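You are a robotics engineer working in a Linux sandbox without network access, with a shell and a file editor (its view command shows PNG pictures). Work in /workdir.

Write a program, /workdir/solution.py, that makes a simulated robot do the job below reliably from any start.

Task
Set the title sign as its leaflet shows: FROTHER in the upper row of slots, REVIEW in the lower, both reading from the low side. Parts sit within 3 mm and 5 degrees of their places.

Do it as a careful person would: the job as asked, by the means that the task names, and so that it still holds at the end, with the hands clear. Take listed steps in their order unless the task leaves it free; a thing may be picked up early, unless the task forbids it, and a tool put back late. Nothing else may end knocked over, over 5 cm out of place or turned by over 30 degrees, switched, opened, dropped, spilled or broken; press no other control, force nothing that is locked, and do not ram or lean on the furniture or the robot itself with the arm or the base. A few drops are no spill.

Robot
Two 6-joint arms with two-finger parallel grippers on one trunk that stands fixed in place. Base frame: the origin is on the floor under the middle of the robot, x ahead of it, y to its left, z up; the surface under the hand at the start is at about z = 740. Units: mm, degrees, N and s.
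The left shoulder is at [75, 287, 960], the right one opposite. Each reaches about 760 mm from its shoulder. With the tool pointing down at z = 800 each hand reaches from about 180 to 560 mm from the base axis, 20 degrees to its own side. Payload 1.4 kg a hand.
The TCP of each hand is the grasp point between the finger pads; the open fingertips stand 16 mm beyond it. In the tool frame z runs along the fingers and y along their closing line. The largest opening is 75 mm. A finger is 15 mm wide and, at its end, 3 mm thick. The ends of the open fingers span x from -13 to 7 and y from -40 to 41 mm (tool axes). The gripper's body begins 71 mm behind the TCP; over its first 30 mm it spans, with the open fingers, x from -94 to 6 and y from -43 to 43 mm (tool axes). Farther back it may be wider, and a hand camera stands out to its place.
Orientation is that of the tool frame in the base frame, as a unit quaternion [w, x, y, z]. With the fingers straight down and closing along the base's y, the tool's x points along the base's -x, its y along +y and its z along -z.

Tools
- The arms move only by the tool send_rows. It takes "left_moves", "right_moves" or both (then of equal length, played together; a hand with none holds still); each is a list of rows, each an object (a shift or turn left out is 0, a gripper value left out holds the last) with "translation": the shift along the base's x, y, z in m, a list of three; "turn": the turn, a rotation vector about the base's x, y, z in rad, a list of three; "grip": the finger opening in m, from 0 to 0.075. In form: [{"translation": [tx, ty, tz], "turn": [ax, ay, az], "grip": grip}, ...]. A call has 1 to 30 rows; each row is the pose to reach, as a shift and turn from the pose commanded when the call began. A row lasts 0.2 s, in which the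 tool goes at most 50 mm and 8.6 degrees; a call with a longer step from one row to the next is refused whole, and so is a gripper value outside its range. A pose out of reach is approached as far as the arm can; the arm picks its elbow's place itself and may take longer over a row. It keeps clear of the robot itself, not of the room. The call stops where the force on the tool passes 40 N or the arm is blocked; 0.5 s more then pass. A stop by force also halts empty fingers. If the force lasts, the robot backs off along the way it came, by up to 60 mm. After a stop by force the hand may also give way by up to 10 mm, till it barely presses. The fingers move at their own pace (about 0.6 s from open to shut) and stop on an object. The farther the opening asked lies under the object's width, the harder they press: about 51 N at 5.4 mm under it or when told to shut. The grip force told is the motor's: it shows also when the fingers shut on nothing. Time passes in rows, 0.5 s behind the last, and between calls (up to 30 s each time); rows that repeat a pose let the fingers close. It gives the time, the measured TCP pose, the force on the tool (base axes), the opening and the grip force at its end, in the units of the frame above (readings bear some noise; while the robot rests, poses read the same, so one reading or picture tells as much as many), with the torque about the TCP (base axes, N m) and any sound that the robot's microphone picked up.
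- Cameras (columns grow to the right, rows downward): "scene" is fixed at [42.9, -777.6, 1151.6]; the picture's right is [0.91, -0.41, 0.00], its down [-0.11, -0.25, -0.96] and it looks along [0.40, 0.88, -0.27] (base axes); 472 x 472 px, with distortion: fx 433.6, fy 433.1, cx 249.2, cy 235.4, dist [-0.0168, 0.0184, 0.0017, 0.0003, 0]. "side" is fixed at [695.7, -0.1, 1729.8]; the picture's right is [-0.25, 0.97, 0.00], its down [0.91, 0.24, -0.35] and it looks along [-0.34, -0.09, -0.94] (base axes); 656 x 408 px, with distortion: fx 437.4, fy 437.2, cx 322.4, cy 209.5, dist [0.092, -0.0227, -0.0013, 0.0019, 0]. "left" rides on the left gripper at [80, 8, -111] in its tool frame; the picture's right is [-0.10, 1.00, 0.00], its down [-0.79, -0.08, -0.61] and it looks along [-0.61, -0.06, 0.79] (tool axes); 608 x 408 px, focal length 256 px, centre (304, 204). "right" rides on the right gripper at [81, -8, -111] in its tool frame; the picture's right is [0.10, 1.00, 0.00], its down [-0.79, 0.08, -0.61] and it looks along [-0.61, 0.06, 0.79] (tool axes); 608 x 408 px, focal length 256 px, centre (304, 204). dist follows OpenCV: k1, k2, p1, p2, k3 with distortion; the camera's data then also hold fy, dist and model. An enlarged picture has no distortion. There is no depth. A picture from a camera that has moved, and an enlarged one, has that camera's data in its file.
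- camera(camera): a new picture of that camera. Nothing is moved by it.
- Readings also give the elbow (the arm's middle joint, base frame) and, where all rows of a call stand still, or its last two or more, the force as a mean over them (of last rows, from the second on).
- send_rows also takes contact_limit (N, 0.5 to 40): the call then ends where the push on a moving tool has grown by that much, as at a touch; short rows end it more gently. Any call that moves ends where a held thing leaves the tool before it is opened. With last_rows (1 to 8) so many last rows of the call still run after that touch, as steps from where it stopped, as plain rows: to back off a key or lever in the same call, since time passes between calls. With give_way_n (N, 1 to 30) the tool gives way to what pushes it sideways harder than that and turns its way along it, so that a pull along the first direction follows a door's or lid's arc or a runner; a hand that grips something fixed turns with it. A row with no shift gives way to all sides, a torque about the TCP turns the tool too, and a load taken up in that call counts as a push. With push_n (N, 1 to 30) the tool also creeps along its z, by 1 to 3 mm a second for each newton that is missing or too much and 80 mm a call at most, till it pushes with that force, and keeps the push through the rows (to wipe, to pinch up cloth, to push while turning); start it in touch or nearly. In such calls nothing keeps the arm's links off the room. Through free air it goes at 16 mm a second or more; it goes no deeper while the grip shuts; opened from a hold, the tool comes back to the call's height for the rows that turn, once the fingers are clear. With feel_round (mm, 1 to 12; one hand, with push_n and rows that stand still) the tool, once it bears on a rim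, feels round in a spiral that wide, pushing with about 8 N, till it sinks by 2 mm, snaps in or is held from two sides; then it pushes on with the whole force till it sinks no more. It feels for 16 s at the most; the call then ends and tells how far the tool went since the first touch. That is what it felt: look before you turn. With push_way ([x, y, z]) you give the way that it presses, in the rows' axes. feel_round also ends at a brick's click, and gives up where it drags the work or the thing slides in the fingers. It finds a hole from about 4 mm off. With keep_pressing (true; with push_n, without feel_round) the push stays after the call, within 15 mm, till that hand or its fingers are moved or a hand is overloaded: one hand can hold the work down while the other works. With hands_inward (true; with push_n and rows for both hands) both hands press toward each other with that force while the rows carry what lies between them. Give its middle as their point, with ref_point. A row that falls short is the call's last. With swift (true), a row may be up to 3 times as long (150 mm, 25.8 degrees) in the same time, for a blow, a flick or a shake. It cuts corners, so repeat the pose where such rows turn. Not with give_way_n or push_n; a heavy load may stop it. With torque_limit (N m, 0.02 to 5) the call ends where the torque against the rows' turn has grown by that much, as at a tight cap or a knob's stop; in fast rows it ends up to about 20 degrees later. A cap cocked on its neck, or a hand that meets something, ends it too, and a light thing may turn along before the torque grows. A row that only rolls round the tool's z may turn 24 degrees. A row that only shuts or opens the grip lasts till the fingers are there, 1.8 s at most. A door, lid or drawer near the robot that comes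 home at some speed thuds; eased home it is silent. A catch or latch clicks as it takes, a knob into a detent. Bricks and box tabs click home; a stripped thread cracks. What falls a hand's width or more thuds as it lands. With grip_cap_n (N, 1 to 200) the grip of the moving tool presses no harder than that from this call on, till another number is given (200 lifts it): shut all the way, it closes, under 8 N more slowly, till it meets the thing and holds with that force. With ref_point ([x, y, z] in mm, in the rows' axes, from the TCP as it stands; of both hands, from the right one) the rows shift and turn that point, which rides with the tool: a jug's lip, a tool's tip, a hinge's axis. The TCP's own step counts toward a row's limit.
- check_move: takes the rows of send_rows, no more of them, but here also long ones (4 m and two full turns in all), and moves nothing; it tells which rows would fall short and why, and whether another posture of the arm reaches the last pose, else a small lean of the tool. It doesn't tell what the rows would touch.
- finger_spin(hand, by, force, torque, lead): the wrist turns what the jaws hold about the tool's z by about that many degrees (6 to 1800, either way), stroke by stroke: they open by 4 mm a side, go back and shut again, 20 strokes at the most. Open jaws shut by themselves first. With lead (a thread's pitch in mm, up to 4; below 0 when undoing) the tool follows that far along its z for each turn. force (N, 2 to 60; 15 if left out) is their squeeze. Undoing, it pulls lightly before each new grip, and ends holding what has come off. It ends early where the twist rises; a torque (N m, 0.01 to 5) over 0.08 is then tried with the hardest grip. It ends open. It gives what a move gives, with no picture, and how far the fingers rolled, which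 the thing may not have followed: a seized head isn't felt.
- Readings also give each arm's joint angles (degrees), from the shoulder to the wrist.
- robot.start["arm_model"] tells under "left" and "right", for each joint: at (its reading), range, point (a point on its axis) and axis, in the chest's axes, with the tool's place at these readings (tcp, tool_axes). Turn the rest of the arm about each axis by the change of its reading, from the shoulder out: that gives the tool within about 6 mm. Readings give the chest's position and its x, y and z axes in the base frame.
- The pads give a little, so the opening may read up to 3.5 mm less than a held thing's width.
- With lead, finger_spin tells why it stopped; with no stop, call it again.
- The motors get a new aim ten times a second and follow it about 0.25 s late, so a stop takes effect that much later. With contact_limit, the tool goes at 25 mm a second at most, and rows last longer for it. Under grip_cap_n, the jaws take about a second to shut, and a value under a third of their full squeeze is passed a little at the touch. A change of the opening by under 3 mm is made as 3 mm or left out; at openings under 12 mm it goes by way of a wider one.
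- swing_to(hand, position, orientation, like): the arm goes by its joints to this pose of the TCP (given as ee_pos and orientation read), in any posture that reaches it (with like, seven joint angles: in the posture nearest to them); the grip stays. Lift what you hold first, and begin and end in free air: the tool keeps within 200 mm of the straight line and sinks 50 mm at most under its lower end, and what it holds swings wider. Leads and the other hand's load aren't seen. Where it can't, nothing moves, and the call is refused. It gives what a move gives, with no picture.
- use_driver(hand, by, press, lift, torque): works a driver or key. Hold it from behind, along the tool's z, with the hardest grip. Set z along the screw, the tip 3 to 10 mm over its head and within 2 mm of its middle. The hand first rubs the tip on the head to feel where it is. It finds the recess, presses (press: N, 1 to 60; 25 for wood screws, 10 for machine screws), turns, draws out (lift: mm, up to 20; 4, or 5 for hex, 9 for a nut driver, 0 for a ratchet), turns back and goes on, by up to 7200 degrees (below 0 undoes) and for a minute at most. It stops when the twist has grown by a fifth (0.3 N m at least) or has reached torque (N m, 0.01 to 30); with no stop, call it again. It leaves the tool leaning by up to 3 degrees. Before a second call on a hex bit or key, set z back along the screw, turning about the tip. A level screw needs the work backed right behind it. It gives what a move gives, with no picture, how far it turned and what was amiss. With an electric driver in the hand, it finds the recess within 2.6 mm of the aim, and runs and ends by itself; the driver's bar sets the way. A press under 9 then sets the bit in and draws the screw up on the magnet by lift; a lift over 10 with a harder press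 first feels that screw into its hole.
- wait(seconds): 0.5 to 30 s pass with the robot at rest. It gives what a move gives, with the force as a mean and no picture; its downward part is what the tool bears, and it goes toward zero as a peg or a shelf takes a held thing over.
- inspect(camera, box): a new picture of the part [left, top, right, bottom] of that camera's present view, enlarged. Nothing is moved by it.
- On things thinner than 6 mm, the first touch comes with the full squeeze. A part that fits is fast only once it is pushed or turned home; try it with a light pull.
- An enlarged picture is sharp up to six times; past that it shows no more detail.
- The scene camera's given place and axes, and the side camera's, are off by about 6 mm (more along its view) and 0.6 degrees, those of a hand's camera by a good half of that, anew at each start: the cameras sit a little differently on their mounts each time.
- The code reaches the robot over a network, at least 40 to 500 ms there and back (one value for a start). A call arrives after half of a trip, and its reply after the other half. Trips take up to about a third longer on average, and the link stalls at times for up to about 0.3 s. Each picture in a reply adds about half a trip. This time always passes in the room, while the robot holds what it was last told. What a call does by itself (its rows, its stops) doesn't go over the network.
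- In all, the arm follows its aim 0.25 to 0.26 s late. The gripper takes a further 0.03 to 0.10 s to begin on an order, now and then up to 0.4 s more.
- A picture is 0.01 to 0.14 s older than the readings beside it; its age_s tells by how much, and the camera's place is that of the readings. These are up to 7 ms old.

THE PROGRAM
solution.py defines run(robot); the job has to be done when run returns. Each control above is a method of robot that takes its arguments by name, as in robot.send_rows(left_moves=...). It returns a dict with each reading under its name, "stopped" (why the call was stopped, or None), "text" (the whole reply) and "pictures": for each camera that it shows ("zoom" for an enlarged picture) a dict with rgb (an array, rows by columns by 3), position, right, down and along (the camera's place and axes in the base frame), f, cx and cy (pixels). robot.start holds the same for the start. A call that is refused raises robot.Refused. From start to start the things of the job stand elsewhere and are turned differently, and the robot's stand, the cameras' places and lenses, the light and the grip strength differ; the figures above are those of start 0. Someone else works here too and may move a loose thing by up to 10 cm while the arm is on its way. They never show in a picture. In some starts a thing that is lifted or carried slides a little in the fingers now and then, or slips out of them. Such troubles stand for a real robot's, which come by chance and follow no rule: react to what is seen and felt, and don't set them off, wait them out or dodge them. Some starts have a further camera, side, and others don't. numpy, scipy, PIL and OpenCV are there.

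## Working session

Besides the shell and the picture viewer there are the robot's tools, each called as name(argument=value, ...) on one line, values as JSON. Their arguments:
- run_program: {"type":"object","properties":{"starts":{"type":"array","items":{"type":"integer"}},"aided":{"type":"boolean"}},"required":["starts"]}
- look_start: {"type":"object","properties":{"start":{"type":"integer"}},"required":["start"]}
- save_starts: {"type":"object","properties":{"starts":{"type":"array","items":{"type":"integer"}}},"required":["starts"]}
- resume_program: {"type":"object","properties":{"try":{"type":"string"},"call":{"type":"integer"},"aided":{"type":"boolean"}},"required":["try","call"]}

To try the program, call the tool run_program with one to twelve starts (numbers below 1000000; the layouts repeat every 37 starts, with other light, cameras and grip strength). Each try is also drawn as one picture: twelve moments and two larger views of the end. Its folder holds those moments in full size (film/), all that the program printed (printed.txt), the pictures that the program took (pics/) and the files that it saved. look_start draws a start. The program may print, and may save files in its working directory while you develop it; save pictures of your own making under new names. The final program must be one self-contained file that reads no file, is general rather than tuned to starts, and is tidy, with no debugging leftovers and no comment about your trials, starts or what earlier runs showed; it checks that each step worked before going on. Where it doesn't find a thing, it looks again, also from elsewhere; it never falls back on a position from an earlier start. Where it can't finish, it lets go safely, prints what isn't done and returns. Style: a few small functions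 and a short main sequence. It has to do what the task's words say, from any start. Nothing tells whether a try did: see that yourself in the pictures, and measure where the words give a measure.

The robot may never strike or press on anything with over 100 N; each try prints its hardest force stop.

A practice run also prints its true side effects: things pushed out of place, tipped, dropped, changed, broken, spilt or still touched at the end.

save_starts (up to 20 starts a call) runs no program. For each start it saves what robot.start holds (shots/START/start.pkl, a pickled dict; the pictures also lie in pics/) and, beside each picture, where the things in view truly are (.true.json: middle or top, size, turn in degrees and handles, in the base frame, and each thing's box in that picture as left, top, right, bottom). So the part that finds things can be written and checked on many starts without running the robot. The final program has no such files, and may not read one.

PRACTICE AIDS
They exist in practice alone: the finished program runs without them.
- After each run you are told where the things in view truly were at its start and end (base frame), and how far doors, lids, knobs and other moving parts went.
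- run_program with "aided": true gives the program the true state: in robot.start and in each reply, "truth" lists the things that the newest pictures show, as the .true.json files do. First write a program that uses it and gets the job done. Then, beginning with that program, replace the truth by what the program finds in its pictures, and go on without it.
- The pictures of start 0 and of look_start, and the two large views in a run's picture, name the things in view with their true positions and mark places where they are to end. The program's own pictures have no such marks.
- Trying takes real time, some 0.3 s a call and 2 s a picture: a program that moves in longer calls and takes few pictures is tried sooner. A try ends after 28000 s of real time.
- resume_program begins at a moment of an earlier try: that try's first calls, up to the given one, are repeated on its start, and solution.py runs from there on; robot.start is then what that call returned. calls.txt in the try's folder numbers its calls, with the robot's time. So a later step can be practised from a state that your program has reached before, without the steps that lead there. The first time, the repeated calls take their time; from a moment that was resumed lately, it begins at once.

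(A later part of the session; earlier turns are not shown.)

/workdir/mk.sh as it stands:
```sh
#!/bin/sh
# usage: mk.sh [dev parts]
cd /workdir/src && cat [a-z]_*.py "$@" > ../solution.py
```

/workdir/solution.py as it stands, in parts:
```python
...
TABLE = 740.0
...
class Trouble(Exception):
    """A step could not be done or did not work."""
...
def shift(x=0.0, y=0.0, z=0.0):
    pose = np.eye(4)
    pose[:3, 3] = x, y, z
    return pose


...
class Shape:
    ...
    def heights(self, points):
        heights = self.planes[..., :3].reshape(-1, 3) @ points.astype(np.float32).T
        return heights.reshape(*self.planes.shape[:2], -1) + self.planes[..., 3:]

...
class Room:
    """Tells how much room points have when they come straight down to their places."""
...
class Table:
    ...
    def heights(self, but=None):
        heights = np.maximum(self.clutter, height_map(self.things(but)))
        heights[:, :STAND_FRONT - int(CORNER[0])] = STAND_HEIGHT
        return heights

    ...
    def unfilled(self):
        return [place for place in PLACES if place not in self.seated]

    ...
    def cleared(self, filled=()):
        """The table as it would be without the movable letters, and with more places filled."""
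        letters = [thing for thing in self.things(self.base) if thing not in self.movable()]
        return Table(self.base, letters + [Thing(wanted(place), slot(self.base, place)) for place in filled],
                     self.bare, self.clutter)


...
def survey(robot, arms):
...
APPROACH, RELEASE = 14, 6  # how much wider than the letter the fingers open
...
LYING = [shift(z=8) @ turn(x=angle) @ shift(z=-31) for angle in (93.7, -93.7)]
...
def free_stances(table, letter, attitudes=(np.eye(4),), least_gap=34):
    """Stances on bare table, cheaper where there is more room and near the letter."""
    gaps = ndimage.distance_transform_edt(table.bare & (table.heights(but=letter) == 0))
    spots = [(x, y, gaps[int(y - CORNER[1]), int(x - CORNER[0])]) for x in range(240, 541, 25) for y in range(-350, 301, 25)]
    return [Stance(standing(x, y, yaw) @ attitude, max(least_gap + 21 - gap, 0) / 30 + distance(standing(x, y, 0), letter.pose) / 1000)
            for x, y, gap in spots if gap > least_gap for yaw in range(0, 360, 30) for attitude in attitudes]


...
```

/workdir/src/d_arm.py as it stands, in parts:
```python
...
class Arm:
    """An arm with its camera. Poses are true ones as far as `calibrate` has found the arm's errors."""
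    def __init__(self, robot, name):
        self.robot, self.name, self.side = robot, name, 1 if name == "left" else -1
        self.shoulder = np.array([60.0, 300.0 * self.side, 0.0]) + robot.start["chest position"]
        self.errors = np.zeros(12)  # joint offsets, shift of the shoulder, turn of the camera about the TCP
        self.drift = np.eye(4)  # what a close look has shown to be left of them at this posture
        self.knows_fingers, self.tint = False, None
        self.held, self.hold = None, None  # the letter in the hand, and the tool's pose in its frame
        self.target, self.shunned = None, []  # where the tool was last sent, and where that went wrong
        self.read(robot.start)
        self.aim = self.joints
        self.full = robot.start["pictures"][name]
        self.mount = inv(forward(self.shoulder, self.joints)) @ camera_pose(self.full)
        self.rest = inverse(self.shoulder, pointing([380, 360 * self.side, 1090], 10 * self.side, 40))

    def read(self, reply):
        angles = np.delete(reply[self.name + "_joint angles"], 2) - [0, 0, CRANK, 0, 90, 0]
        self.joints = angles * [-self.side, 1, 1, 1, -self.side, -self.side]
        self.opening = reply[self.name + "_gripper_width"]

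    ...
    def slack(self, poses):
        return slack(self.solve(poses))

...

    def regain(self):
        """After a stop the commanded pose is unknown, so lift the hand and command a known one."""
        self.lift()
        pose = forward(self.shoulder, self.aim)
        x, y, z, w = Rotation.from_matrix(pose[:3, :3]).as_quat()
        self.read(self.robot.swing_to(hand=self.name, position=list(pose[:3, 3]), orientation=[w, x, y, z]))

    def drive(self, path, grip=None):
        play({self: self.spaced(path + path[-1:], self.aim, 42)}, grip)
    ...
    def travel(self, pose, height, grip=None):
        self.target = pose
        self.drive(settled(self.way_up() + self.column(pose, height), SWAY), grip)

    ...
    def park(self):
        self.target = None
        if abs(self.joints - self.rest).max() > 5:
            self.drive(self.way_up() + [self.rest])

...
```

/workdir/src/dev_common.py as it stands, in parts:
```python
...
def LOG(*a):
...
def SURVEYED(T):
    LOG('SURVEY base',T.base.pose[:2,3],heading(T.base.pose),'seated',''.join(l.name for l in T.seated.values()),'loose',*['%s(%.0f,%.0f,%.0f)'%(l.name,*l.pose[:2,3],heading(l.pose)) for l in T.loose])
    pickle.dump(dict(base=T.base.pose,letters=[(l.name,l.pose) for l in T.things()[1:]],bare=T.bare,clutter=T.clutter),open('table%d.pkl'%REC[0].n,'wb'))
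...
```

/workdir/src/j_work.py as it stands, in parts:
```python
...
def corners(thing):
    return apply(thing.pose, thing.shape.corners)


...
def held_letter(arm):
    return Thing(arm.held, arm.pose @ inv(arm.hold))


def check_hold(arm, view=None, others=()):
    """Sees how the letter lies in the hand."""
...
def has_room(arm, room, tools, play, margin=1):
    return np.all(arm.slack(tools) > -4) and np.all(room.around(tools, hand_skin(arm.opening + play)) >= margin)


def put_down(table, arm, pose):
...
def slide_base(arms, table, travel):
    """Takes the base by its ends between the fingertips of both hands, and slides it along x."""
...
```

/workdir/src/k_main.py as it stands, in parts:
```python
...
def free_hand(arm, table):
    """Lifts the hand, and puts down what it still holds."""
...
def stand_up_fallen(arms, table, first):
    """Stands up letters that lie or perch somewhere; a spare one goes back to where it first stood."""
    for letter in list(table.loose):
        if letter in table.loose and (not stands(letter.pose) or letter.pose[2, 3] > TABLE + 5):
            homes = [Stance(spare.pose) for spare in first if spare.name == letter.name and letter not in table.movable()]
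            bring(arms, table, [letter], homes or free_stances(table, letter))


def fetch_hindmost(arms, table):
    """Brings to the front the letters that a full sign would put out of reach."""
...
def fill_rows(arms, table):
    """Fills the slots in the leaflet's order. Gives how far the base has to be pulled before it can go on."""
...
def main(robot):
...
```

```bash
cd /workdir; cat src/i_plan.py src/j_work.py src/k_main.py
```

```text
# ---------------------------------------------------------------- planning

GRIP_HEIGHTS = dict(L=20, O=45, R=49, P=49, H=54, V=59, W=59)  # where a letter is widest; the top bar for the others
THICKNESS = 12
APPROACH, RELEASE = 14, 6  # how much wider than the letter the fingers open
TIGHTNESS = {10: 0, 7: 0.05, 4: 0.3, 2: 0.8, 1: 2, 0: 4}  # what it costs to pass things by so many mm
LYING = [shift(z=8) @ turn(x=angle) @ shift(z=-31) for angle in (93.7, -93.7)]


class Grasp:
    """`hold` is the tool's pose in the letter's frame."""

    def __init__(self, arm, hold, width, cost):
        self.arm, self.hold, self.width, self.cost = arm, hold, width, cost


class Stance:
    """A pose at which a letter is gripped or let go, and by how much the fingers open there."""

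    def __init__(self, pose, cost=0.0, play=APPROACH, askew=False):
        self.pose, self.cost, self.play, self.askew = pose, cost, play, askew


def grasps(arms, name, fallen=False):
    """Grasps across the letter's width and across its faces, at all tilts."""
    width, height = 2 * SHAPES[name].corners[8:, 0].max(), GRIP_HEIGHTS.get(name, 56)
    kinds = [(90, width, height), (-90, width, height), (0, THICKNESS, min(height, 50)), (180, THICKNESS, min(height, 50))]
    if fallen:
        ways = [(tilt, 0, shift(z=-13.5)) for tilt in range(-135, 136, 5)]
    else:
        ways = [(tilt, rise * np.sin(np.radians(tilt)), shift(3, 0, -6))
                for rise, least in ((0, -18), (13, 18)) for tilt in range(least, 70, 3)]
    return [Grasp(arm, pointing([0, 0, height + rise], azimuth, tilt) @ depth, across, 0.6 * (rise > 0))
            for arm in arms for azimuth, across, height in kinds for tilt, rise, depth in ways]


def starts(letter):
    """The letter as it is, and turned by as much as closing fingers set straight."""
    ways = [Stance(letter.pose), Stance(letter.pose, 2, RELEASE)]
    if stands(letter.pose):
        ways += [Stance(letter.pose @ turn(z=yaw), abs(yaw) / 12, APPROACH + abs(yaw) / 2, True) for yaw in (-35, -24, -12, 12, 24, 35)]
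    else:
        ways += [Stance(shift(z=rise) @ letter.pose, rise / 2) for rise in (2, 4)]
    return ways


def slot_stances(table, place):
    return [Stance(goal, 0, RELEASE) for goal in table.goals(place)]


def free_stances(table, letter, attitudes=(np.eye(4),), least_gap=34):
    """Stances on bare table, cheaper where there is more room and near the letter."""
    gaps = ndimage.distance_transform_edt(table.bare & (table.heights(but=letter) == 0))
    spots = [(x, y, gaps[int(y - CORNER[1]), int(x - CORNER[0])]) for x in range(240, 541, 25) for y in range(-350, 301, 25)]
    return [Stance(standing(x, y, yaw) @ attitude, max(least_gap + 21 - gap, 0) / 30 + distance(standing(x, y, 0), letter.pose) / 1000)
            for x, y, gap in spots if gap > least_gap for yaw in range(0, 360, 30) for attitude in attitudes]


def strain(arm, tools):
    """What tool poses cost for being near the arm's limits, much tilted, or like ones that failed."""
    ease = np.minimum(arm.slack(tools), arm.slack(shift(z=25) @ tools))
    costs = 1 + 2 * np.exp(-np.maximum(ease, 0) / 7) + abs(np.degrees(np.arccos(-tools[:, 2, 2].clip(-1, 1))) - 20) / 100
    for pose in arm.shunned:
        costs += 1.5 * (norm((tools - pose)[:, :3, 3], axis=1) < 25) * (tools[:, :3, 2] @ pose[:3, 2] > 0.97)
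    return np.where(ease > 1, costs, np.inf)


def efforts(options, stances):
    """The cost of each grasp at each stance, as far as the arms are concerned."""
    poses, costs, askew = map(np.array, zip(*[(stance.pose, stance.cost, stance.askew) for stance in stances]))
    return np.transpose([strain(grasp.arm, poses @ grasp.hold) + grasp.cost + np.where(askew & (grasp.width > THICKNESS), np.inf, costs)
                         for grasp in options])


def with_room(room, options, stance, costs):
    """Adds to the grasps' costs at a stance what their lack of room costs."""
    return [cost + TIGHTNESS.get(room.around(stance.pose @ grasp.hold, hand_skin(grasp.width + stance.play)), np.inf)
            if np.isfinite(cost) else cost for grasp, cost in zip(options, costs)]


def least_cost(arms, room, name, stances):
    options = grasps(arms, name)
    return min(min(with_room(room, options, *pair)) for pair in zip(stances, efforts(options, stances)))


def route(arms, table, letter, goals):
    """The cheapest way to one of the goals: its cost, and stances and grasps by turns (None if there is no way)."""
    fallen = not stands(letter.pose)
    options, room, firsts = grasps(arms, letter.name, fallen), Room(table.heights(but=letter)), starts(letter)
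    stances = firsts + goals + (free_stances(table, letter, LYING, 48) if fallen else free_stances(table, letter))
    costs, nodes, checked = efforts(options, stances), stances + options, set()
    while goals:
        rows, columns = np.nonzero(np.isfinite(costs))
        graph = csr_array((costs[rows, columns], (rows, columns + len(stances))), (len(nodes),) * 2)
        totals, before, _ = dijkstra(graph, False, len(firsts) + np.arange(len(goals)), True, min_only=True)
        chain = [totals[:len(firsts)].argmin()]
        while before[chain[-1]] >= 0:
            chain.append(before[chain[-1]])
        if len(chain) == 1:
            break
        if checked.issuperset(chain[::2]):
            return totals[chain[0]], [nodes[i] for i in chain]
        for row in {*range(len(firsts)), *chain[::2]} - checked:
            checked.add(row)
            costs[row] = with_room(room, options, stances[row], costs[row])
    return np.inf, None


def best_route(arms, table, letters, goals):
    """The letter that is brought to one of the goals most cheaply, and its way."""
    routes = [(*route(arms, table, letter, goals), letter) for letter in letters]
    _, way, letter = min(routes, key=lambda found: found[0], default=(0, None, None))
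    return letter, way


# ---------------------------------------------------------------- looking closely

def corners(thing):
    return apply(thing.pose, thing.shape.corners)


def seek(view, things, others, spread):
    """The best fit of things that move together, in a close view."""
    middle = apply(things[0].pose, things[0].shape.middle[None])
    moves = [shift(*(apply(move, middle) - middle)[0]) for move in rough_moves([view], things, 5.5)[:6]]
    return best(Fit([view], [Thing(thing.name, move @ thing.pose) for thing in things], spread, (12, 7, 4, 3),
                    [other for other in others if other not in things]) for move in [np.eye(4), *moves])


def in_sight(view, letter, others):
    points = apply(letter.pose, letter.shape.points)
    return view.shows(points, [other for other in others if other is not letter]).mean() > 0.45


def locate(arm, view, things, others, spread):
    """Corrects the arm's pose by where the view shows things."""
    fit = seek(view, things, others, spread)
    LOG('locate', *[t.name for t in things], fit, deg6(inv(things[0].pose) @ fit.pose), view, [Thing(t.name, fit.pose @ inv(things[0].pose) @ t.pose) for t in things], others) #DBG
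    if fit.support < 0.35:
        raise Trouble(f"the {things[0].name} is not where it was")
    change = things[0].pose @ inv(fit.pose)
    arm.drift, view.pose = change @ arm.drift, change @ view.pose


def locate_base(arm, view, table, spot, others=()):
    locate(arm, view, [table.base, *near(table.seated.values(), spot, 70)], [*table.things(), *others], [4, 4, 4, 1, 1, 1])


def held_letter(arm):
    return Thing(arm.held, arm.pose @ inv(arm.hold))


def check_hold(arm, view=None, others=()):
    """Sees how the letter lies in the hand."""
    view = view or arm.look(corners(held_letter(arm)))
    for turns in ([0], range(-75, 76, 15)):
        fit = best(seek(view, [Thing(arm.held, arm.pose @ turn(y=angle) @ inv(arm.hold))], others, [3, 4, 3, 6, 4, 4])
                   for angle in turns)
        if fit.support > 0.45:
            break
    LOG('in hand', arm.held, fit, deg6(inv(held_letter(arm).pose) @ fit.pose), view, [Thing(arm.held, fit.pose)], others) #DBG
    if fit.support < 0.3:
        raise Trouble(f"the {arm.held} is not seen in the hand")
    arm.hold = inv(fit.pose) @ arm.pose


# ---------------------------------------------------------------- picking and placing

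def lower(arm, tool):
    """Comes straight down to a pose in free air, and checks the height."""
    arm.glide(tool, sway=NOD, by=arm.above(tool, 32))
    for _ in range(3):
        high = arm.pose[2, 3] - tool[2, 3]
        LOG('high', high) #DBG
        if abs(high) < 3:
            break
        arm.glide(shift(z=-np.clip(high / 2, -4, 4)) @ tool, sway=NOD)


def pick(table, letter, stance, grasp):
    arm, tool = grasp.arm, stance.pose @ grasp.hold
    arm.travel(tool, 50, grip=min(grasp.width + stance.play, 75))
    view, around = arm.look(apply(letter.pose, box(-35, 35, -35, 35, -5, 70))), near(table.things(), letter.pose)
    marks = [letter] if in_sight(view, letter, around) else near(around, letter.pose, 70)
    locate(arm, view, marks, around, [5, 5, 4, 1, 1, 4 if len(marks) == 1 else 1])
    lower(arm, tool)
    LOG('at grasp', deg6(inv(stance.pose) @ arm.pose @ inv(grasp.hold))) #DBG
    arm.hold = inv(stance.pose if stance.askew else letter.pose) @ arm.pose
    arm.grip(0)
    LOG('opening', arm.opening, grasp.width) #DBG
    if not -6 < arm.opening - grasp.width < 7:
        arm.grip(grasp.width + stance.play)
        raise Trouble(f"the {letter.name} was not caught")
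    arm.held = letter.name
    table.loose.remove(letter)
    arm.lift()
    check_hold(arm)


def let_go(arm, play):
    arm.grip(arm.opening + 2 + play)
    arm.held = None
    arm.lift()


def has_room(arm, room, tools, play, margin=1):
    return np.all(arm.slack(tools) > -4) and np.all(room.around(tools, hand_skin(arm.opening + play)) >= margin)


def put_down(table, arm, pose):
    if not has_room(arm, Room(table.heights()), pose @ arm.hold, APPROACH, 0):
        raise Trouble(f"the {arm.held} has shifted in the hand")
    arm.travel(pose @ arm.hold, 30)
    check_hold(arm)
    arm.glide(shift(z=-9) @ pose @ arm.hold, step=5)
    LOG('down', deg6(inv(pose) @ held_letter(arm).pose)) #DBG
    letter = Thing(arm.held, shift(*(held_letter(arm).pose - pose)[:2, 3]) @ pose)
    let_go(arm, APPROACH)
    table.add(letter)
    return letter


def slot_offset(table, arm, goal):
    """Looks at the held letter and the base. Gives the letter's offset from the goal, and whether it showed itself."""
    view = arm.look(np.vstack([corners(held_letter(arm)), apply(goal, box(-55, 55, -30, 30, 0, SLOT_DEPTH))]))
    locate_base(arm, view, table, goal, [held_letter(arm)])
    shown = in_sight(view, held_letter(arm), table.things())
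    if shown:
        check_hold(arm, view, table.things())
    LOG('offset', deg6(inv(goal) @ held_letter(arm).pose), shown) #DBG
    return (inv(goal) @ held_letter(arm).pose)[:3, 3], shown


def leant(goal, lean, slide, height):
    """A letter's pose over its slot, leant (degrees along x and y) so that one corner of its foot is the lowest."""
    corner = np.array([17.5, 9, 0]) * np.sign(lean + [0])
    return goal @ shift(*corner + [*slide, height]) @ turn(-lean[1], lean[0]) @ shift(*-corner)


def choose_lean(table, arm, goal):
    """Toward the free end of the row, and toward the robot or away from it as far as there is room."""
    room, along, toward = Room(table.heights()), np.sign(goal[:3, 0] @ table.base.pose[:3, 0]), -np.sign(goal[0, 1])
    if not has_room(arm, room, goal @ arm.hold, 0, 0):
        raise Trouble(f"the {arm.held} has shifted in the hand")
    for sideways, across in itertools.product((6, -6, 0), (12, -12, 8, -8, 5, -5, 0)):
        lean = [sideways * along, across * toward]
        poses = np.array([leant(goal, lean, [0, 0], 7), leant(goal, lean, -4 * np.sign(lean), 15)])
        if has_room(arm, room, poses @ arm.hold, 0, 2):
            break
    return lean


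def ease_in(arm, goal, lean):
    """Dips a corner of the foot into the slot, slides it into the slot's corner, and sets the letter upright.

    Small sways and taps keep the arm's joints from sticking.
    """
    rows, reach = np.arange(28), np.clip(np.divide(lean, [6, 10]), -1, 1)
    parts = np.interp(rows, [15, 21], [1, 0])
    slides = np.interp(rows, [7, 15, 21, 26], [-5, 5, 4, 0])
    heights = np.interp(rows, [0, 7, 15, 21, 25], [18, 4, 1, -3, -6])
    side = np.cross([0, 0, 1], goal[:3, 3] - arm.shoulder)
    sways = 3 * np.sin(rows * np.pi / 2)[:, None] * side / norm(side) + (-1) ** rows[:, None] * np.array([0, 0, 4])
    poses = [shift(*fade * sway) @ leant(goal, [part * angle for angle in lean], slide * reach, height)
             for part, slide, height, sway, fade in zip(parts, slides, heights, sways, np.interp(rows, [-1, 2, 23, 27], [0, 1, 1, 0]))]
    arm.glide(leant(goal, lean, -5 * reach, 24) @ arm.hold, sway=SWAY)
    arm.drive(list(arm.solve(np.array(poses) @ arm.hold)))


def insert(table, arm, goal):
    hover, bias, shown = SLOT_DEPTH + 22, np.zeros(2), False
    for _ in range(8):
        lean = choose_lean(table, arm, goal)
        if shown:
            arm.glide(arm.above(goal @ arm.hold, hover), sway=SWAY)
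        else:
            arm.travel(goal @ arm.hold, hover)
        slot_offset(table, arm, goal)
        ease_in(arm, goal @ shift(*bias), lean)
        offset, shown = slot_offset(table, arm, goal)
        LOG('RES', arm.held, lean, bias, offset, 'MISS' if offset[2] >= 7 else '') #DBG
        if offset[2] < 7:
            table.add(Thing(arm.held, goal))
            return let_go(arm, RELEASE)
        bias = np.clip(bias - 1.3 * np.sign(offset[:2]) * (abs(offset[:2]) > 2), -4, 4)
        if not shown:
            arm.lift()
            check_hold(arm)
    raise Trouble(f"the {arm.held} doesn't go into its slot")


def carry(arms, table, letters, goals):
    """Brings one of the letters to one of the goals, by way of the table where it has to be gripped anew."""
    for _ in range(6):
        letter, way = best_route(arms, table, letters, goals)
        if way is None:
            break
        start, grasp, end = way[:3]
        LOG('=====', letter.name, len(way) // 2, grasp.arm.name, grasp.width, 'tilt', np.degrees(np.arccos(-(start.pose @ grasp.hold)[2, 2])), 'high' * int(grasp.cost > 0), 'start', float(start.cost), letter.pose[:3, 3], '->', end.pose[:3, 3]) #DBG
        arms[grasp.arm is arms[0]].park()
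        pick(table, letter, start, grasp)
        if end.pose[2, 3] > TABLE + 8 and stands(end.pose):
            insert(table, grasp.arm, end.pose)
        else:
            letters = [put_down(table, grasp.arm, end.pose)]
        if end in goals:
            return True
    return False


def clear_lane(arms, table, points, but=None):
    """Moves the letters that stand in the way of these points elsewhere."""
    lane = KDTree(points[points[:, 2] < TABLE + LETTER_HEIGHT + 10, :2])
    for letter in table.movable():
        if letter is not but and lane.query(letter.pose[:2, 3])[0] < 30:
            LOG('blocker', letter.name) #DBG
            goals = [stance for stance in free_stances(table, letter) if lane.query(stance.pose[:2, 3])[0] > 45]
            if not carry(arms, table, [letter], goals):
                raise Trouble(f"the {letter.name} can't be moved out of the way")


def bring(arms, table, letters, goals):
    """Like carry, but moves other letters aside if they block every way."""
    if carry(arms, table, letters, goals):
        return True
    letters = [letter for letter in letters if letter in table.loose]
    letter, way = best_route(arms, table.cleared(), letters, goals)
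    if way is None:
        return False
    hands = [apply(stance.pose @ grasp.hold, hand_skin(grasp.width + stance.play)) for stance, grasp in (way[:2], way[:-3:-1])]
    clear_lane(arms, table, np.vstack(hands), but=letter)
    return carry(arms, table, [letter], goals)


# ---------------------------------------------------------------- sliding the base

def slot_cost(arms, table, place, pull=0):
    """What the best grasp costs at a slot when its turn comes, with the base pulled that far toward the robot."""
    before = PLACES[:PLACES.index(place)]
    moved = Table(Thing("base", shift(-pull) @ table.base.pose), [], table.bare, table.clutter).cleared(before)
    return least_cost(arms, Room(moved.heights()), wanted(place), slot_stances(moved, place))


def pull_needed(arms, table, places):
    """How far the base has to come toward the robot for these slots to be well in reach."""
    if all(slot_cost(arms, table, place) < 3.5 for place in places):
        return 0
    return next((pull for pull in range(20, 260, 10) if all(slot_cost(arms, table, place, pull) < 2 for place in places)), 0)


def end_grip(arm, table, travel):
    """The pose in which the shut fingertips face this arm's end of the base, and the direction into that end."""
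    base, parts = table.base.pose, np.linspace(0, travel, 6)
    end = np.sign(base[1, 0]) * arm.side
    inward, cleared = -end * base[:3, 0], table.cleared()
    tools = np.array([pointing(apply(base, np.array([[end * 168, 22, height]]))[0], -arm.side * azimuth, tilt) @ shift(z=-16)
                      for height in (20, 26, 32) for azimuth in range(20, 91, 5) for tilt in range(20, 60, 3)])
    room, rest = Room(cleared.heights()), Room(np.maximum(table.clutter, height_map(cleared.loose)))
    margins = np.min([room.around(tools, hand_skin(0))] + [rest.around(shift(x) @ tools, hand_skin(0)) for x in parts], axis=0)
    costs = np.max([strain(arm, shift(*inward * press + [x, 0, 0]) @ tools) for x in parts for press in (0, SQUEEZE)], axis=0)
    costs += [TIGHTNESS.get(margin, np.inf) for margin in margins] + (tools[:, 2, 3] - TABLE) / 60 - 2 * tools[:, :3, 2] @ inward
    if np.isinf(costs.min()):
        raise Trouble(f"the {arm.name} hand can't get at the end of the base")
    LOG('end grip', arm.name, costs.min(), margins[costs.argmin()], tools[costs.argmin()][:3, 3], tools[costs.argmin()][:3, 2] * 100) #DBG
    return tools[costs.argmin()], inward


SQUEEZE = 55  # mm that each hand is sent toward the base's end; the soft arms turn that into a light push


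def slide_base(arms, table, travel):
    """Takes the base by its ends between the fingertips of both hands, and slides it along x."""
    grips = {arm: end_grip(arm, table, travel) for arm in arms}
    swept = np.vstack([apply(table.base.pose, skin(box(-160, 160, -50, 50, 0, 1), 10)),
                       *[apply(tool, hand_skin(0))[::3] for tool, _ in grips.values()]])
    clear_lane(arms, table, np.vstack([swept + [x, 0, 0] for x in np.linspace(0, 1.1 * travel, 20)]))
    for arm in arms:
        arm.park()
    for arm, (tool, _) in grips.items():
        arm.travel(tool, 70, grip=0)
        locate_base(arm, arm.look(apply(shift(*tool[:3, 3]), box(-60, 60, -70, 70, -30, 60))), table, tool)
        lower(arm, tool)
    far = travel + 15 * np.sign(travel)
    marks = [(0, 0), (SQUEEZE, 0), (SQUEEZE, far), (SQUEEZE, travel), (-8, travel)]
    for start, stop in zip(marks, marks[1:]):
        steps = np.linspace(start, stop, int(norm(np.subtract(stop, start)) / 6) + 2)
        play({arm: [arm.solve(shift(*inward * press + [x, 0, 0]) @ tool) for press, x in steps] for arm, (tool, inward) in grips.items()})
        LOG('slide', stop, *[(arm.pose - tool)[:3, 3] for arm, (tool, _) in grips.items()]) #DBG
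    for arm in arms:
        arm.lift()


# ---------------------------------------------------------------- the job

def free_hand(arm, table):
    """Lifts the hand, and puts down what it still holds."""
    arm.regain()
    if arm.held and arm.opening > 5:
        letter, room = held_letter(arm), Room(table.heights())
        stances = sorted(free_stances(table, letter), key=lambda stance: stance.cost) + free_stances(table, letter, LYING, 48)
        poses = (stance.pose for stance in stances if arm.slack(stance.pose @ arm.hold) > 5
                 and has_room(arm, room, stance.pose @ arm.hold, APPROACH, 4))
        put_down(table, arm, next(poses, stances[0].pose))
    arm.held = None


def stand_up_fallen(arms, table, first):
    """Stands up letters that lie or perch somewhere; a spare one goes back to where it first stood."""
    for letter in list(table.loose):
        if letter in table.loose and (not stands(letter.pose) or letter.pose[2, 3] > TABLE + 5):
            homes = [Stance(spare.pose) for spare in first if spare.name == letter.name and letter not in table.movable()]
            bring(arms, table, [letter], homes or free_stances(table, letter))


def fetch_hindmost(arms, table):
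    """Brings to the front the letters that a full sign would put out of reach."""
    full = Room(table.cleared(PLACES).heights())
    for letter in sorted(table.movable(), key=lambda letter: letter.pose[0, 3]):
        if letter in table.loose and letter.pose[0, 3] > table.base.pose[0, 3] and least_cost(arms, full, letter.name, starts(letter)) > 3:
            front = [stance for stance in free_stances(table, letter) if stance.pose[0, 3] < table.base.pose[0, 3] - 90]
            bring(arms, table, [letter], front)


def fill_rows(arms, table):
    """Fills the slots in the leaflet's order. Gives how far the base has to be pulled before it can go on."""
    for row in range(len(ROWS)):
        places = [place for place in table.unfilled() if place[0] == row]
        pull = pull_needed(arms, table, places)
        if pull:
            return pull
        for place in places:
            letters = [letter for letter in table.loose if letter.name == wanted(place)]
            if not bring(arms, table, letters, slot_stances(table, place)):
                raise Trouble(f"no way to bring the {wanted(place)} to its slot")
    return 0


def main(robot):
    arms = [Arm(robot, name) for name in ("left", "right")]
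    table = first = home = None
    for _ in range(ROUNDS):
        try:
            table = survey(robot, arms)
            SURVEYED(table) #DBG
            first = first or table.cleared().loose
            x = table.base.pose[0, 3]
            stand_up_fallen(arms, table, first)
            if table.unfilled():
                fetch_hindmost(arms, table)
                pull = fill_rows(arms, table)
                if pull:
                    home = home or x
                    slide_base(arms, table, -pull)
            elif home and abs(home - x) > 25:
                slide_base(arms, table, home - x)
            else:
                break
        except (Trouble, robot.Refused) as trouble:
            print(trouble)
            LOG('TROUBLE', trouble) #DBG
            for arm in arms:
                if arm.target is not None:
                    arm.shunned.append(arm.target)
                free_hand(arm, table)
    for arm in arms:
        arm.park()
    print("unfilled", table.unfilled())


ROUNDS = 7
```

```bash
cd /workdir; cat src/dev_common.py rec.py sh.py core.py replay.py t35.py t40.py
```

```text
import os,pickle,time
np.set_printoptions(precision=1,suppress=True,linewidth=200)
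START=os.getcwd().split('start')[-1];NPIC=[0];REC=[None]
def deg6(P): d=untwist(P);return np.r_[d[:3],np.degrees(d[3:])]
def LOG(*a):
    out=[]
    for i,x in enumerate(a):
        if isinstance(x,Fit): out.append('s%.2f n%d'%(x.support,x.count))
        elif isinstance(x,View):
            im=(255*(x.rgb[:,:,::-1]/255.)**0.7).astype(np.uint8).copy()
            for t in a[i+1]:
                for px,py in outline(x,t,[o for o in a[i+2] if o.name!=t.name])[1]: cv2.circle(im,(int(px*16),int(py*16)),14,(0,0,255),-1,cv2.LINE_AA,4)
            NPIC[0]+=1;cv2.imwrite('d%03d.jpg'%NPIC[0],im,[1,90]);out.append('#%d'%NPIC[0]);break
        elif isinstance(x,float): out.append('%.1f'%x)
        else: out.append(str(x))
    open('log.txt','a').write('%d '%(REC[0].n if REC[0] else 0)+' '.join(out)+'\n')
def SURVEYED(T):
    LOG('SURVEY base',T.base.pose[:2,3],heading(T.base.pose),'seated',''.join(l.name for l in T.seated.values()),'loose',*['%s(%.0f,%.0f,%.0f)'%(l.name,*l.pose[:2,3],heading(l.pose)) for l in T.loose])
    pickle.dump(dict(base=T.base.pose,letters=[(l.name,l.pose) for l in T.things()[1:]],bare=T.bare,clutter=T.clutter),open('table%d.pkl'%REC[0].n,'wb'))
class Recorder:
    def __init__(s,robot):
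        s.r,s.n,s.Refused,s.start=robot,0,robot.Refused,robot.start;REC[0]=s
        if robot.start['t']>1:
            robot.start['pictures']={n:robot.camera(camera=n)['pictures'][n] for n in('left','right','scene')}
            robot.start.setdefault('chest position',[0,0,960.])
        pickle.dump(robot.start,open('start.pkl','wb'))
    def __getattr__(s,m):
        def call(**k):
            r=getattr(s.r,m)(**k);s.n+=1
            d={a:b for a,b in r.items() if a!='pictures'};d['pictures']={c:{a:b for a,b in p.items() if a!='rgb'} for c,p in r.get('pictures',{}).items()}
            pickle.dump((m,k,d),open('rec.pkl','ab'));return r
        return call
def run(robot):
    import traceback
    try: globals().get('dev',main)(Recorder(robot))
    except Exception: LOG(traceback.format_exc());print('EXC')
import pickle,glob,sys
def load_rec(run,s):
    d=glob.glob('/workdir/runs/%s_start%s'%(run,s))[0];f=open(d+'/rec.pkl','rb');R=[None]
    while True:
        try: R.append(pickle.load(f))
        except EOFError: return d,R
if __name__=='__main__':
    d,R=load_rec(*sys.argv[1:3])
    for n in sys.argv[3:]: print(n,R[int(n)][0],R[int(n)][2]['text'][:900])
import sys,cv2,glob,numpy as np
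d=glob.glob('runs/%s_start%s'%(sys.argv[1],sys.argv[2]))[0];n=[int(a) for a in sys.argv[3:]]
ims=[cv2.resize(cv2.imread('%s/d%03d.jpg'%(d,i)),(608,408))[::-1,::-1].copy() for i in n]
for i,im in zip(n,ims): cv2.putText(im,str(i),(5,25),0,.8,(255,0,0),2)
k=3 if len(ims)>4 else 2 if len(ims)>1 else 1;ims+=[ims[0]*0]*(-len(ims)%k)
cv2.imwrite('v/a.jpg',np.vstack([np.hstack(ims[i:i+k]) for i in range(0,len(ims),k)]),[1,88])
import glob,os,sys
_skip=os.environ.get('UPTO','z')
def LOG(*a):
    if os.environ.get('V'): print(*['s%.2f n%d'%(x.support,x.count) if isinstance(x,Fit) else '%.1f'%x if isinstance(x,float) else x for x in a if not isinstance(x,(View,list))])
def SURVEYED(T): pass
for _f in sorted(glob.glob('/workdir/src/?_*.py')):
    if os.path.basename(_f)[0]<=_skip: exec(compile(open(_f).read(),_f,'exec'))
np.set_printoptions(precision=2,suppress=True,linewidth=200)
def bright(rgb): return (255*(rgb[:,:,::-1]/255.)**0.6).astype(np.uint8).copy()
def draw(v,things,others=(),im=None,col=(0,0,255),r=10):
    if im is None: im=bright(v.rgb)
    for t in things:
        for x,y in outline(v,t,list(others)+list(things))[1]: cv2.circle(im,(int(x*16),int(y*16)),r,col,-1,cv2.LINE_AA,4)
    return im
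def deg6(P): d=untwist(P);return np.r_[d[:3],np.degrees(d[3:])]
def truth_things(truth):
    out=[]
    for t in truth:
        if 'centre' not in t: continue
        if 'sign base' in t['name']: out.insert(0,Thing('base',standing(*t['centre'][:2],t['yaw'])))
        elif 'letter block' in t['name']: out.append(Thing(t['name'][0].upper(),standing(*t['centre'][:2],t['yaw'])))
    return out
def sheet(ims,n,path='/workdir/v/a.jpg',scale=1):
    ims=list(ims)+[ims[0]*0]*(-len(ims)%n)
    im=np.vstack([np.hstack(ims[i:i+n]) for i in range(0,len(ims),n)])
    cv2.imwrite(path,cv2.resize(im,None,fx=scale,fy=scale,interpolation=cv2.INTER_AREA),[1,88])
from core import *
from lib7 import load7
import time,pickle
SETS=[(s,'012') for s in(38,41,44,82,48,49,51,56,57,58,60,61)]+[(3,'011'),(15,'011')]
class Stub: pass
def load(s,run):
    D=load7(s,run);r=Stub();r.start=D['start'];TH=truth_things(D['start']['truth'])
    scene=[View(p,camera_pose(p)) for p in D['out'][0]['pics']]
    return D,r,TH,scene
def arms_and_stops(D,r):
    arms=[Arm(r,n) for n in('left','right')];stops=[]
    for a in arms:
        for o in D['out']:
            if o.get('name')!=a.name: continue
            a.joints,a.opening=o['q'],o['w'];cam=a.camera_at(a.joints)
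            V=[View(p,cam,gripper(cam@inv(a.mount),a.opening)) for p in o['pics']]
            if o['tag']=='fingers':
                if not find_fingers(a,V[0]): print('no fingers')
            else: stops.append(Stop(a,V))
    return arms,stops
def cached(s,fine=False):
    """arms, stops, scene views, base, true things (in the base-anchored world)"""
    D,r,TH,scene=load(s,dict(SETS)[s]);bp,fp,out=pickle.load(open(f'/workdir/cache/{s}.pkl','rb'))
    arms=[Arm(r,n) for n in('left','right')];stops=[]
    for a,(e0,e1,m) in zip(arms,out):
        a.errors,a.mount=e1 if fine else e0,m
        for o in D['out']:
            if o.get('name')!=a.name or o['tag']=='fingers': continue
            a.joints,a.opening=o['q'],o['w'];cam=a.camera_at(a.joints)
            stops.append(Stop(a,[View(p,cam,gripper(cam@inv(a.mount),a.opening)) for p in o['pics']]))
    for v in scene: v.pose=bp@inv(fp)@v.pose
    W=bp@inv(TH[0].pose)
    return arms,stops,scene,Thing('base',bp),[Thing(x.name,W@x.pose) for x in TH]
def mask_of(v,pieces_poses):
    m=np.zeros(v.rgb.shape[:2],np.uint8)
    for P,piece in pieces_poses:
        q=apply(P,piece)
        if apply(inv(v.pose),q)[:,2].min()<5: continue
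        cv2.fillConvexPoly(m,cv2.convexHull(np.round(v.pixels(q)*16).clip(-1e6,1e6).astype(np.int32)),1,8,4)
    return m
def tint_all(arms,stops,scene):
    for V in [scene]+[[v for x in stops if x.arm is a for v in x.views] for a in arms]:
        t=table_tint(V)
        for v in V: v.table=t
    return scene+[v for x in stops for v in x.views]
from core import *
import pickle,time
class R_: start=pickle.load(open('/workdir/runs/020_start0/start.pkl','rb'))
TB=pickle.load(open('/workdir/cache/tables.pkl','rb'))
def get(k):
    D=TB[k];return [Arm(R_,n) for n in('left','right')],Table(Thing('base',D['base']),[Thing(*l) for l in D['letters']],D['bare'],D['clutter'])
if __name__=='__main__':
  for k in sorted(TB)[int(sys.argv[1])::2]:
    arms,T=get(k);t=time.time();line=[]
    for p in PLACES:
        c=wanted(p);res=[(route(arms,T,l,T.goals(p)),l) for l in T.loose if l.name==c]
        (cost,g,to),l=min(res,key=lambda x:x[0][0]);line.append('%s%.0f'%(c,cost)+('(%.0f,%.0f,%.0f)'%(*l.pose[:2,3],heading(l.pose)) if cost>7.5 else ''))
        T.loose.remove(l);T.seated[p]=Thing(c,T.goals(p)[0])
    print(k,'%.0f'%T.base.pose[0,3],'REV'*int(heading(T.base.pose)>0),*line,'%.0fs'%(time.time()-t),flush=True)
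from t35 import *
os.environ['V']='1'
for k in (2,12,15,17,20,19):
    arms,T=get(k);t=time.time()
    for p in PLACES[:7]:
        l=max((l for l in T.loose if l.name==wanted(p)),key=lambda l:l.pose[0,3]);T.loose.remove(l);T.add(Thing(l.name,slot(T.base,p)))
    T.clutter[ndimage.maximum_filter(height_map([T.base])>0,91)&(T.clutter==40)]=0
    pull=pull_needed(arms,T,PLACES[7:]);print(k,pull,time.time()-t)
    for a in arms:
        try: end_grip(a,T,-(pull or 40))
        except Trouble as e: print(e)
```

View /workdir/v/layouts.png

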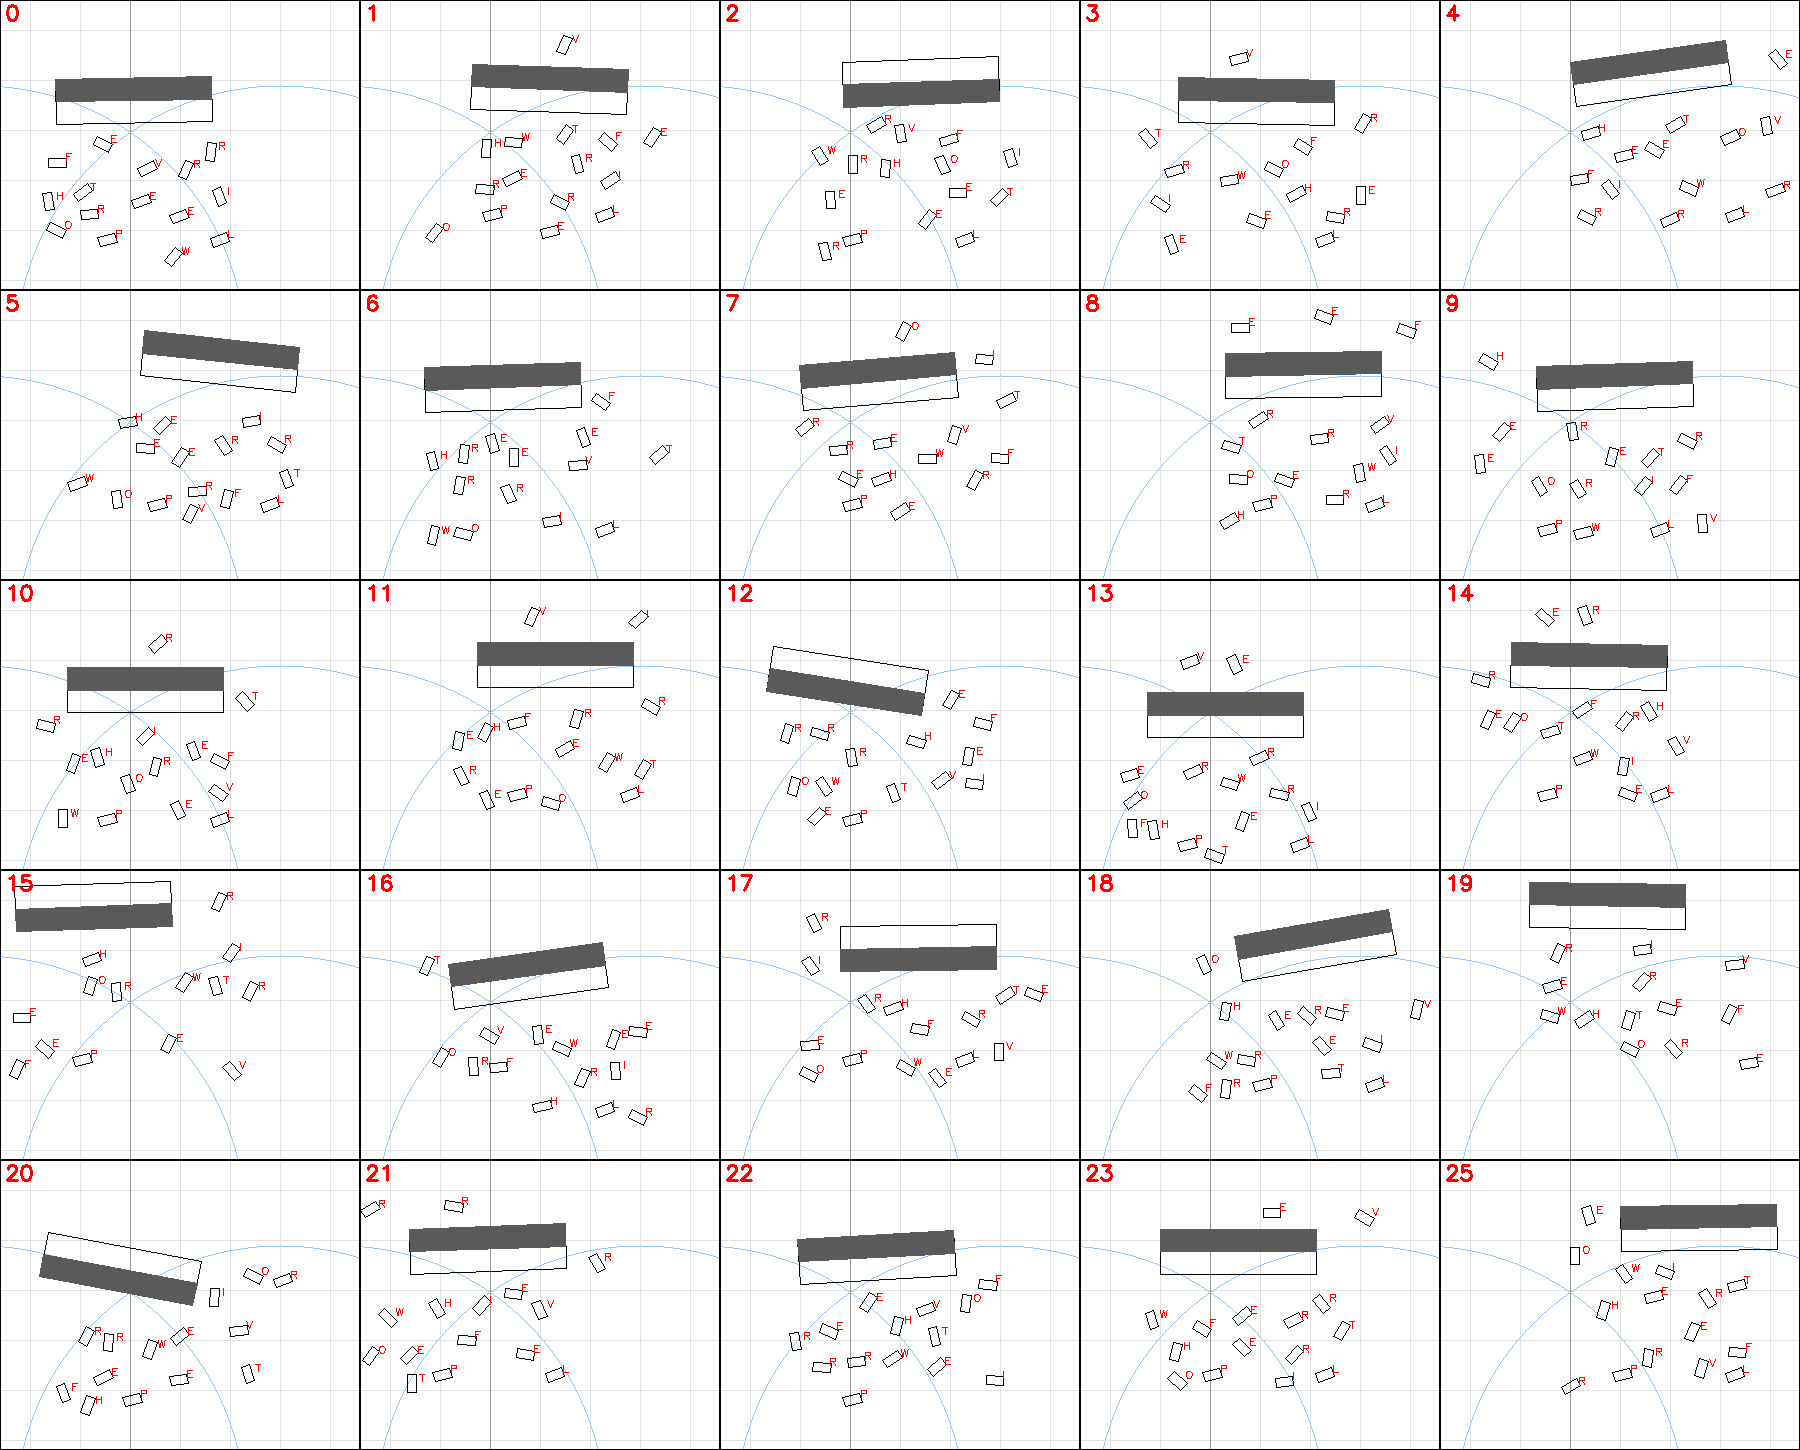

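```bash
cd /workdir; ls runs | tail -20; ls runs/020_start0 | head -30; cat runs/020_start0/printed.txt | tail -20; ls shots | head -50; cat start0/pics/000_side.true.json 2>/dev/null | head -50
```

```text
012_start61
012_start82
013_start0
014_start0
015_start0
016_start37
016_start9
017_start37
017_start9
018_start0
018_start9
019_start0
019_start9
020_start0
020_start16
020_start22
020_start6
021_start0
021_start16
022_start6
calls.txt
d001.jpg
d002.jpg
d003.jpg
d004.jpg
d005.jpg
d006.jpg
d007.jpg
d008.jpg
d009.jpg
d010.jpg
d011.jpg
d012.jpg
d013.jpg
d014.jpg
d015.jpg
d016.jpg
d017.jpg
d018.jpg
d019.jpg
d020.jpg
d021.jpg
d022.jpg
d023.jpg
d024.jpg
d025.jpg
d026.jpg
d027.jpg
d028.jpg
d029.jpg
the R doesn't go into its slot
unfilled []
0
1
10
11
12
13
14
15
16
17
18
19
2
20
21
22
23
24
25
3
4
5
6
7
8
9
```

```bash
cd /workdir; python - <<'E'
import re
p='src/k_main.py';s=open(p).read()
a=s.index('def free_hand');b=s.index('def stand_up_fallen')
s=s[:a]+'''def free_hand(arm, table):
    """After trouble: lifts the hand, and puts down what it still holds."""
    if arm.upset:
        arm.regain()
    if arm.held and arm.opening > 5:
        letter, room = held_letter(arm), Room(table.heights())
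        stances = sorted(free_stances(table, letter), key=lambda stance: stance.cost) + free_stances(table, letter, LYING, 48)
        poses = [stance.pose for stance in stances if arm.slack(stance.pose @ arm.hold) > 5]
        pose = next((pose for pose in poses if has_room(arm, room, pose @ arm.hold, APPROACH, 4)), None)
        if pose is None:
            pose = shift(*(stances[0].pose - letter.pose)[:2, 3], TABLE - corners(letter)[:, 2].min()) @ letter.pose
        arm.travel(pose @ arm.hold, 30)
        set_down(table, arm, pose)
    arm.held = None


'''+s[b:]
a=s.index('def main');
s=s[:a]+'''def main(robot):
    arms = [Arm(robot, name) for name in ("left", "right")]
    table = spares = home = None
    for _ in range(ROUNDS):
        try:
            for arm in arms:
                free_hand(arm, table)
            table = survey(robot, arms)
            SURVEYED(table) #DBG
            spares = spares or table.cleared().loose
            x = table.base.pose[0, 3]
            stand_up_fallen(arms, table, spares)
            if table.unfilled():
                fetch_hindmost(arms, table)
                pull = fill_rows(arms, table)
                if pull:
                    home = home or x
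                    slide_base(arms, table, -pull)
            elif home and abs(home - x) > 25:
                slide_base(arms, table, home - x)
            else:
                break
        except (Trouble, robot.Refused) as trouble:
            print(trouble)
            LOG('TROUBLE', trouble) #DBG
            for arm in arms:
                arm.shun()
    for arm in arms:
        arm.park()
    print("unfilled", table.unfilled())


ROUNDS = 7
'''
open(p,'w').write(s)
p='src/j_work.py';s=open(p).read()
s=s.replace('''def put_down(table, arm, pose):
    if not has_room(arm, Room(table.heights()), pose @ arm.hold, APPROACH, 0):
        raise Trouble(f"the {arm.held} has shifted in the hand")
    arm.travel(pose @ arm.hold, 30)
    check_hold(arm)
    arm.glide''','''def put_down(table, arm, pose):
    if not has_room(arm, Room(table.heights()), pose @ arm.hold, APPROACH, 0):
        raise Trouble(f"the {arm.held} has shifted in the hand")
    arm.travel(pose @ arm.hold, 30)
    check_hold(arm)
    return set_down(table, arm, pose)


def set_down(table, arm, pose):
    arm.glide''')
open(p,'w').write(s)
p='src/d_arm.py';s=open(p).read()
s=s.replace('''# where the tool was last sent, and where that went wrong
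''','''# where the tool was last sent, and where that went wrong
        self.upset = False
''')
s=s.replace('''    def regain(self):''','''    def shun(self):
        """Notes that the arm's last errand went wrong."""
        if self.target is not None:
            self.shunned.append(self.target)
        self.target, self.upset = None, True

    def regain(self):''')
s=s.replace('''orientation=[w, x, y, z]))
''','''orientation=[w, x, y, z]))
        self.upset = False
''')
open(p,'w').write(s)
E
./mk.sh dev_common.py; python -c "import ast;ast.parse(open('solution.py').read())"
```

```text
(no output)
```

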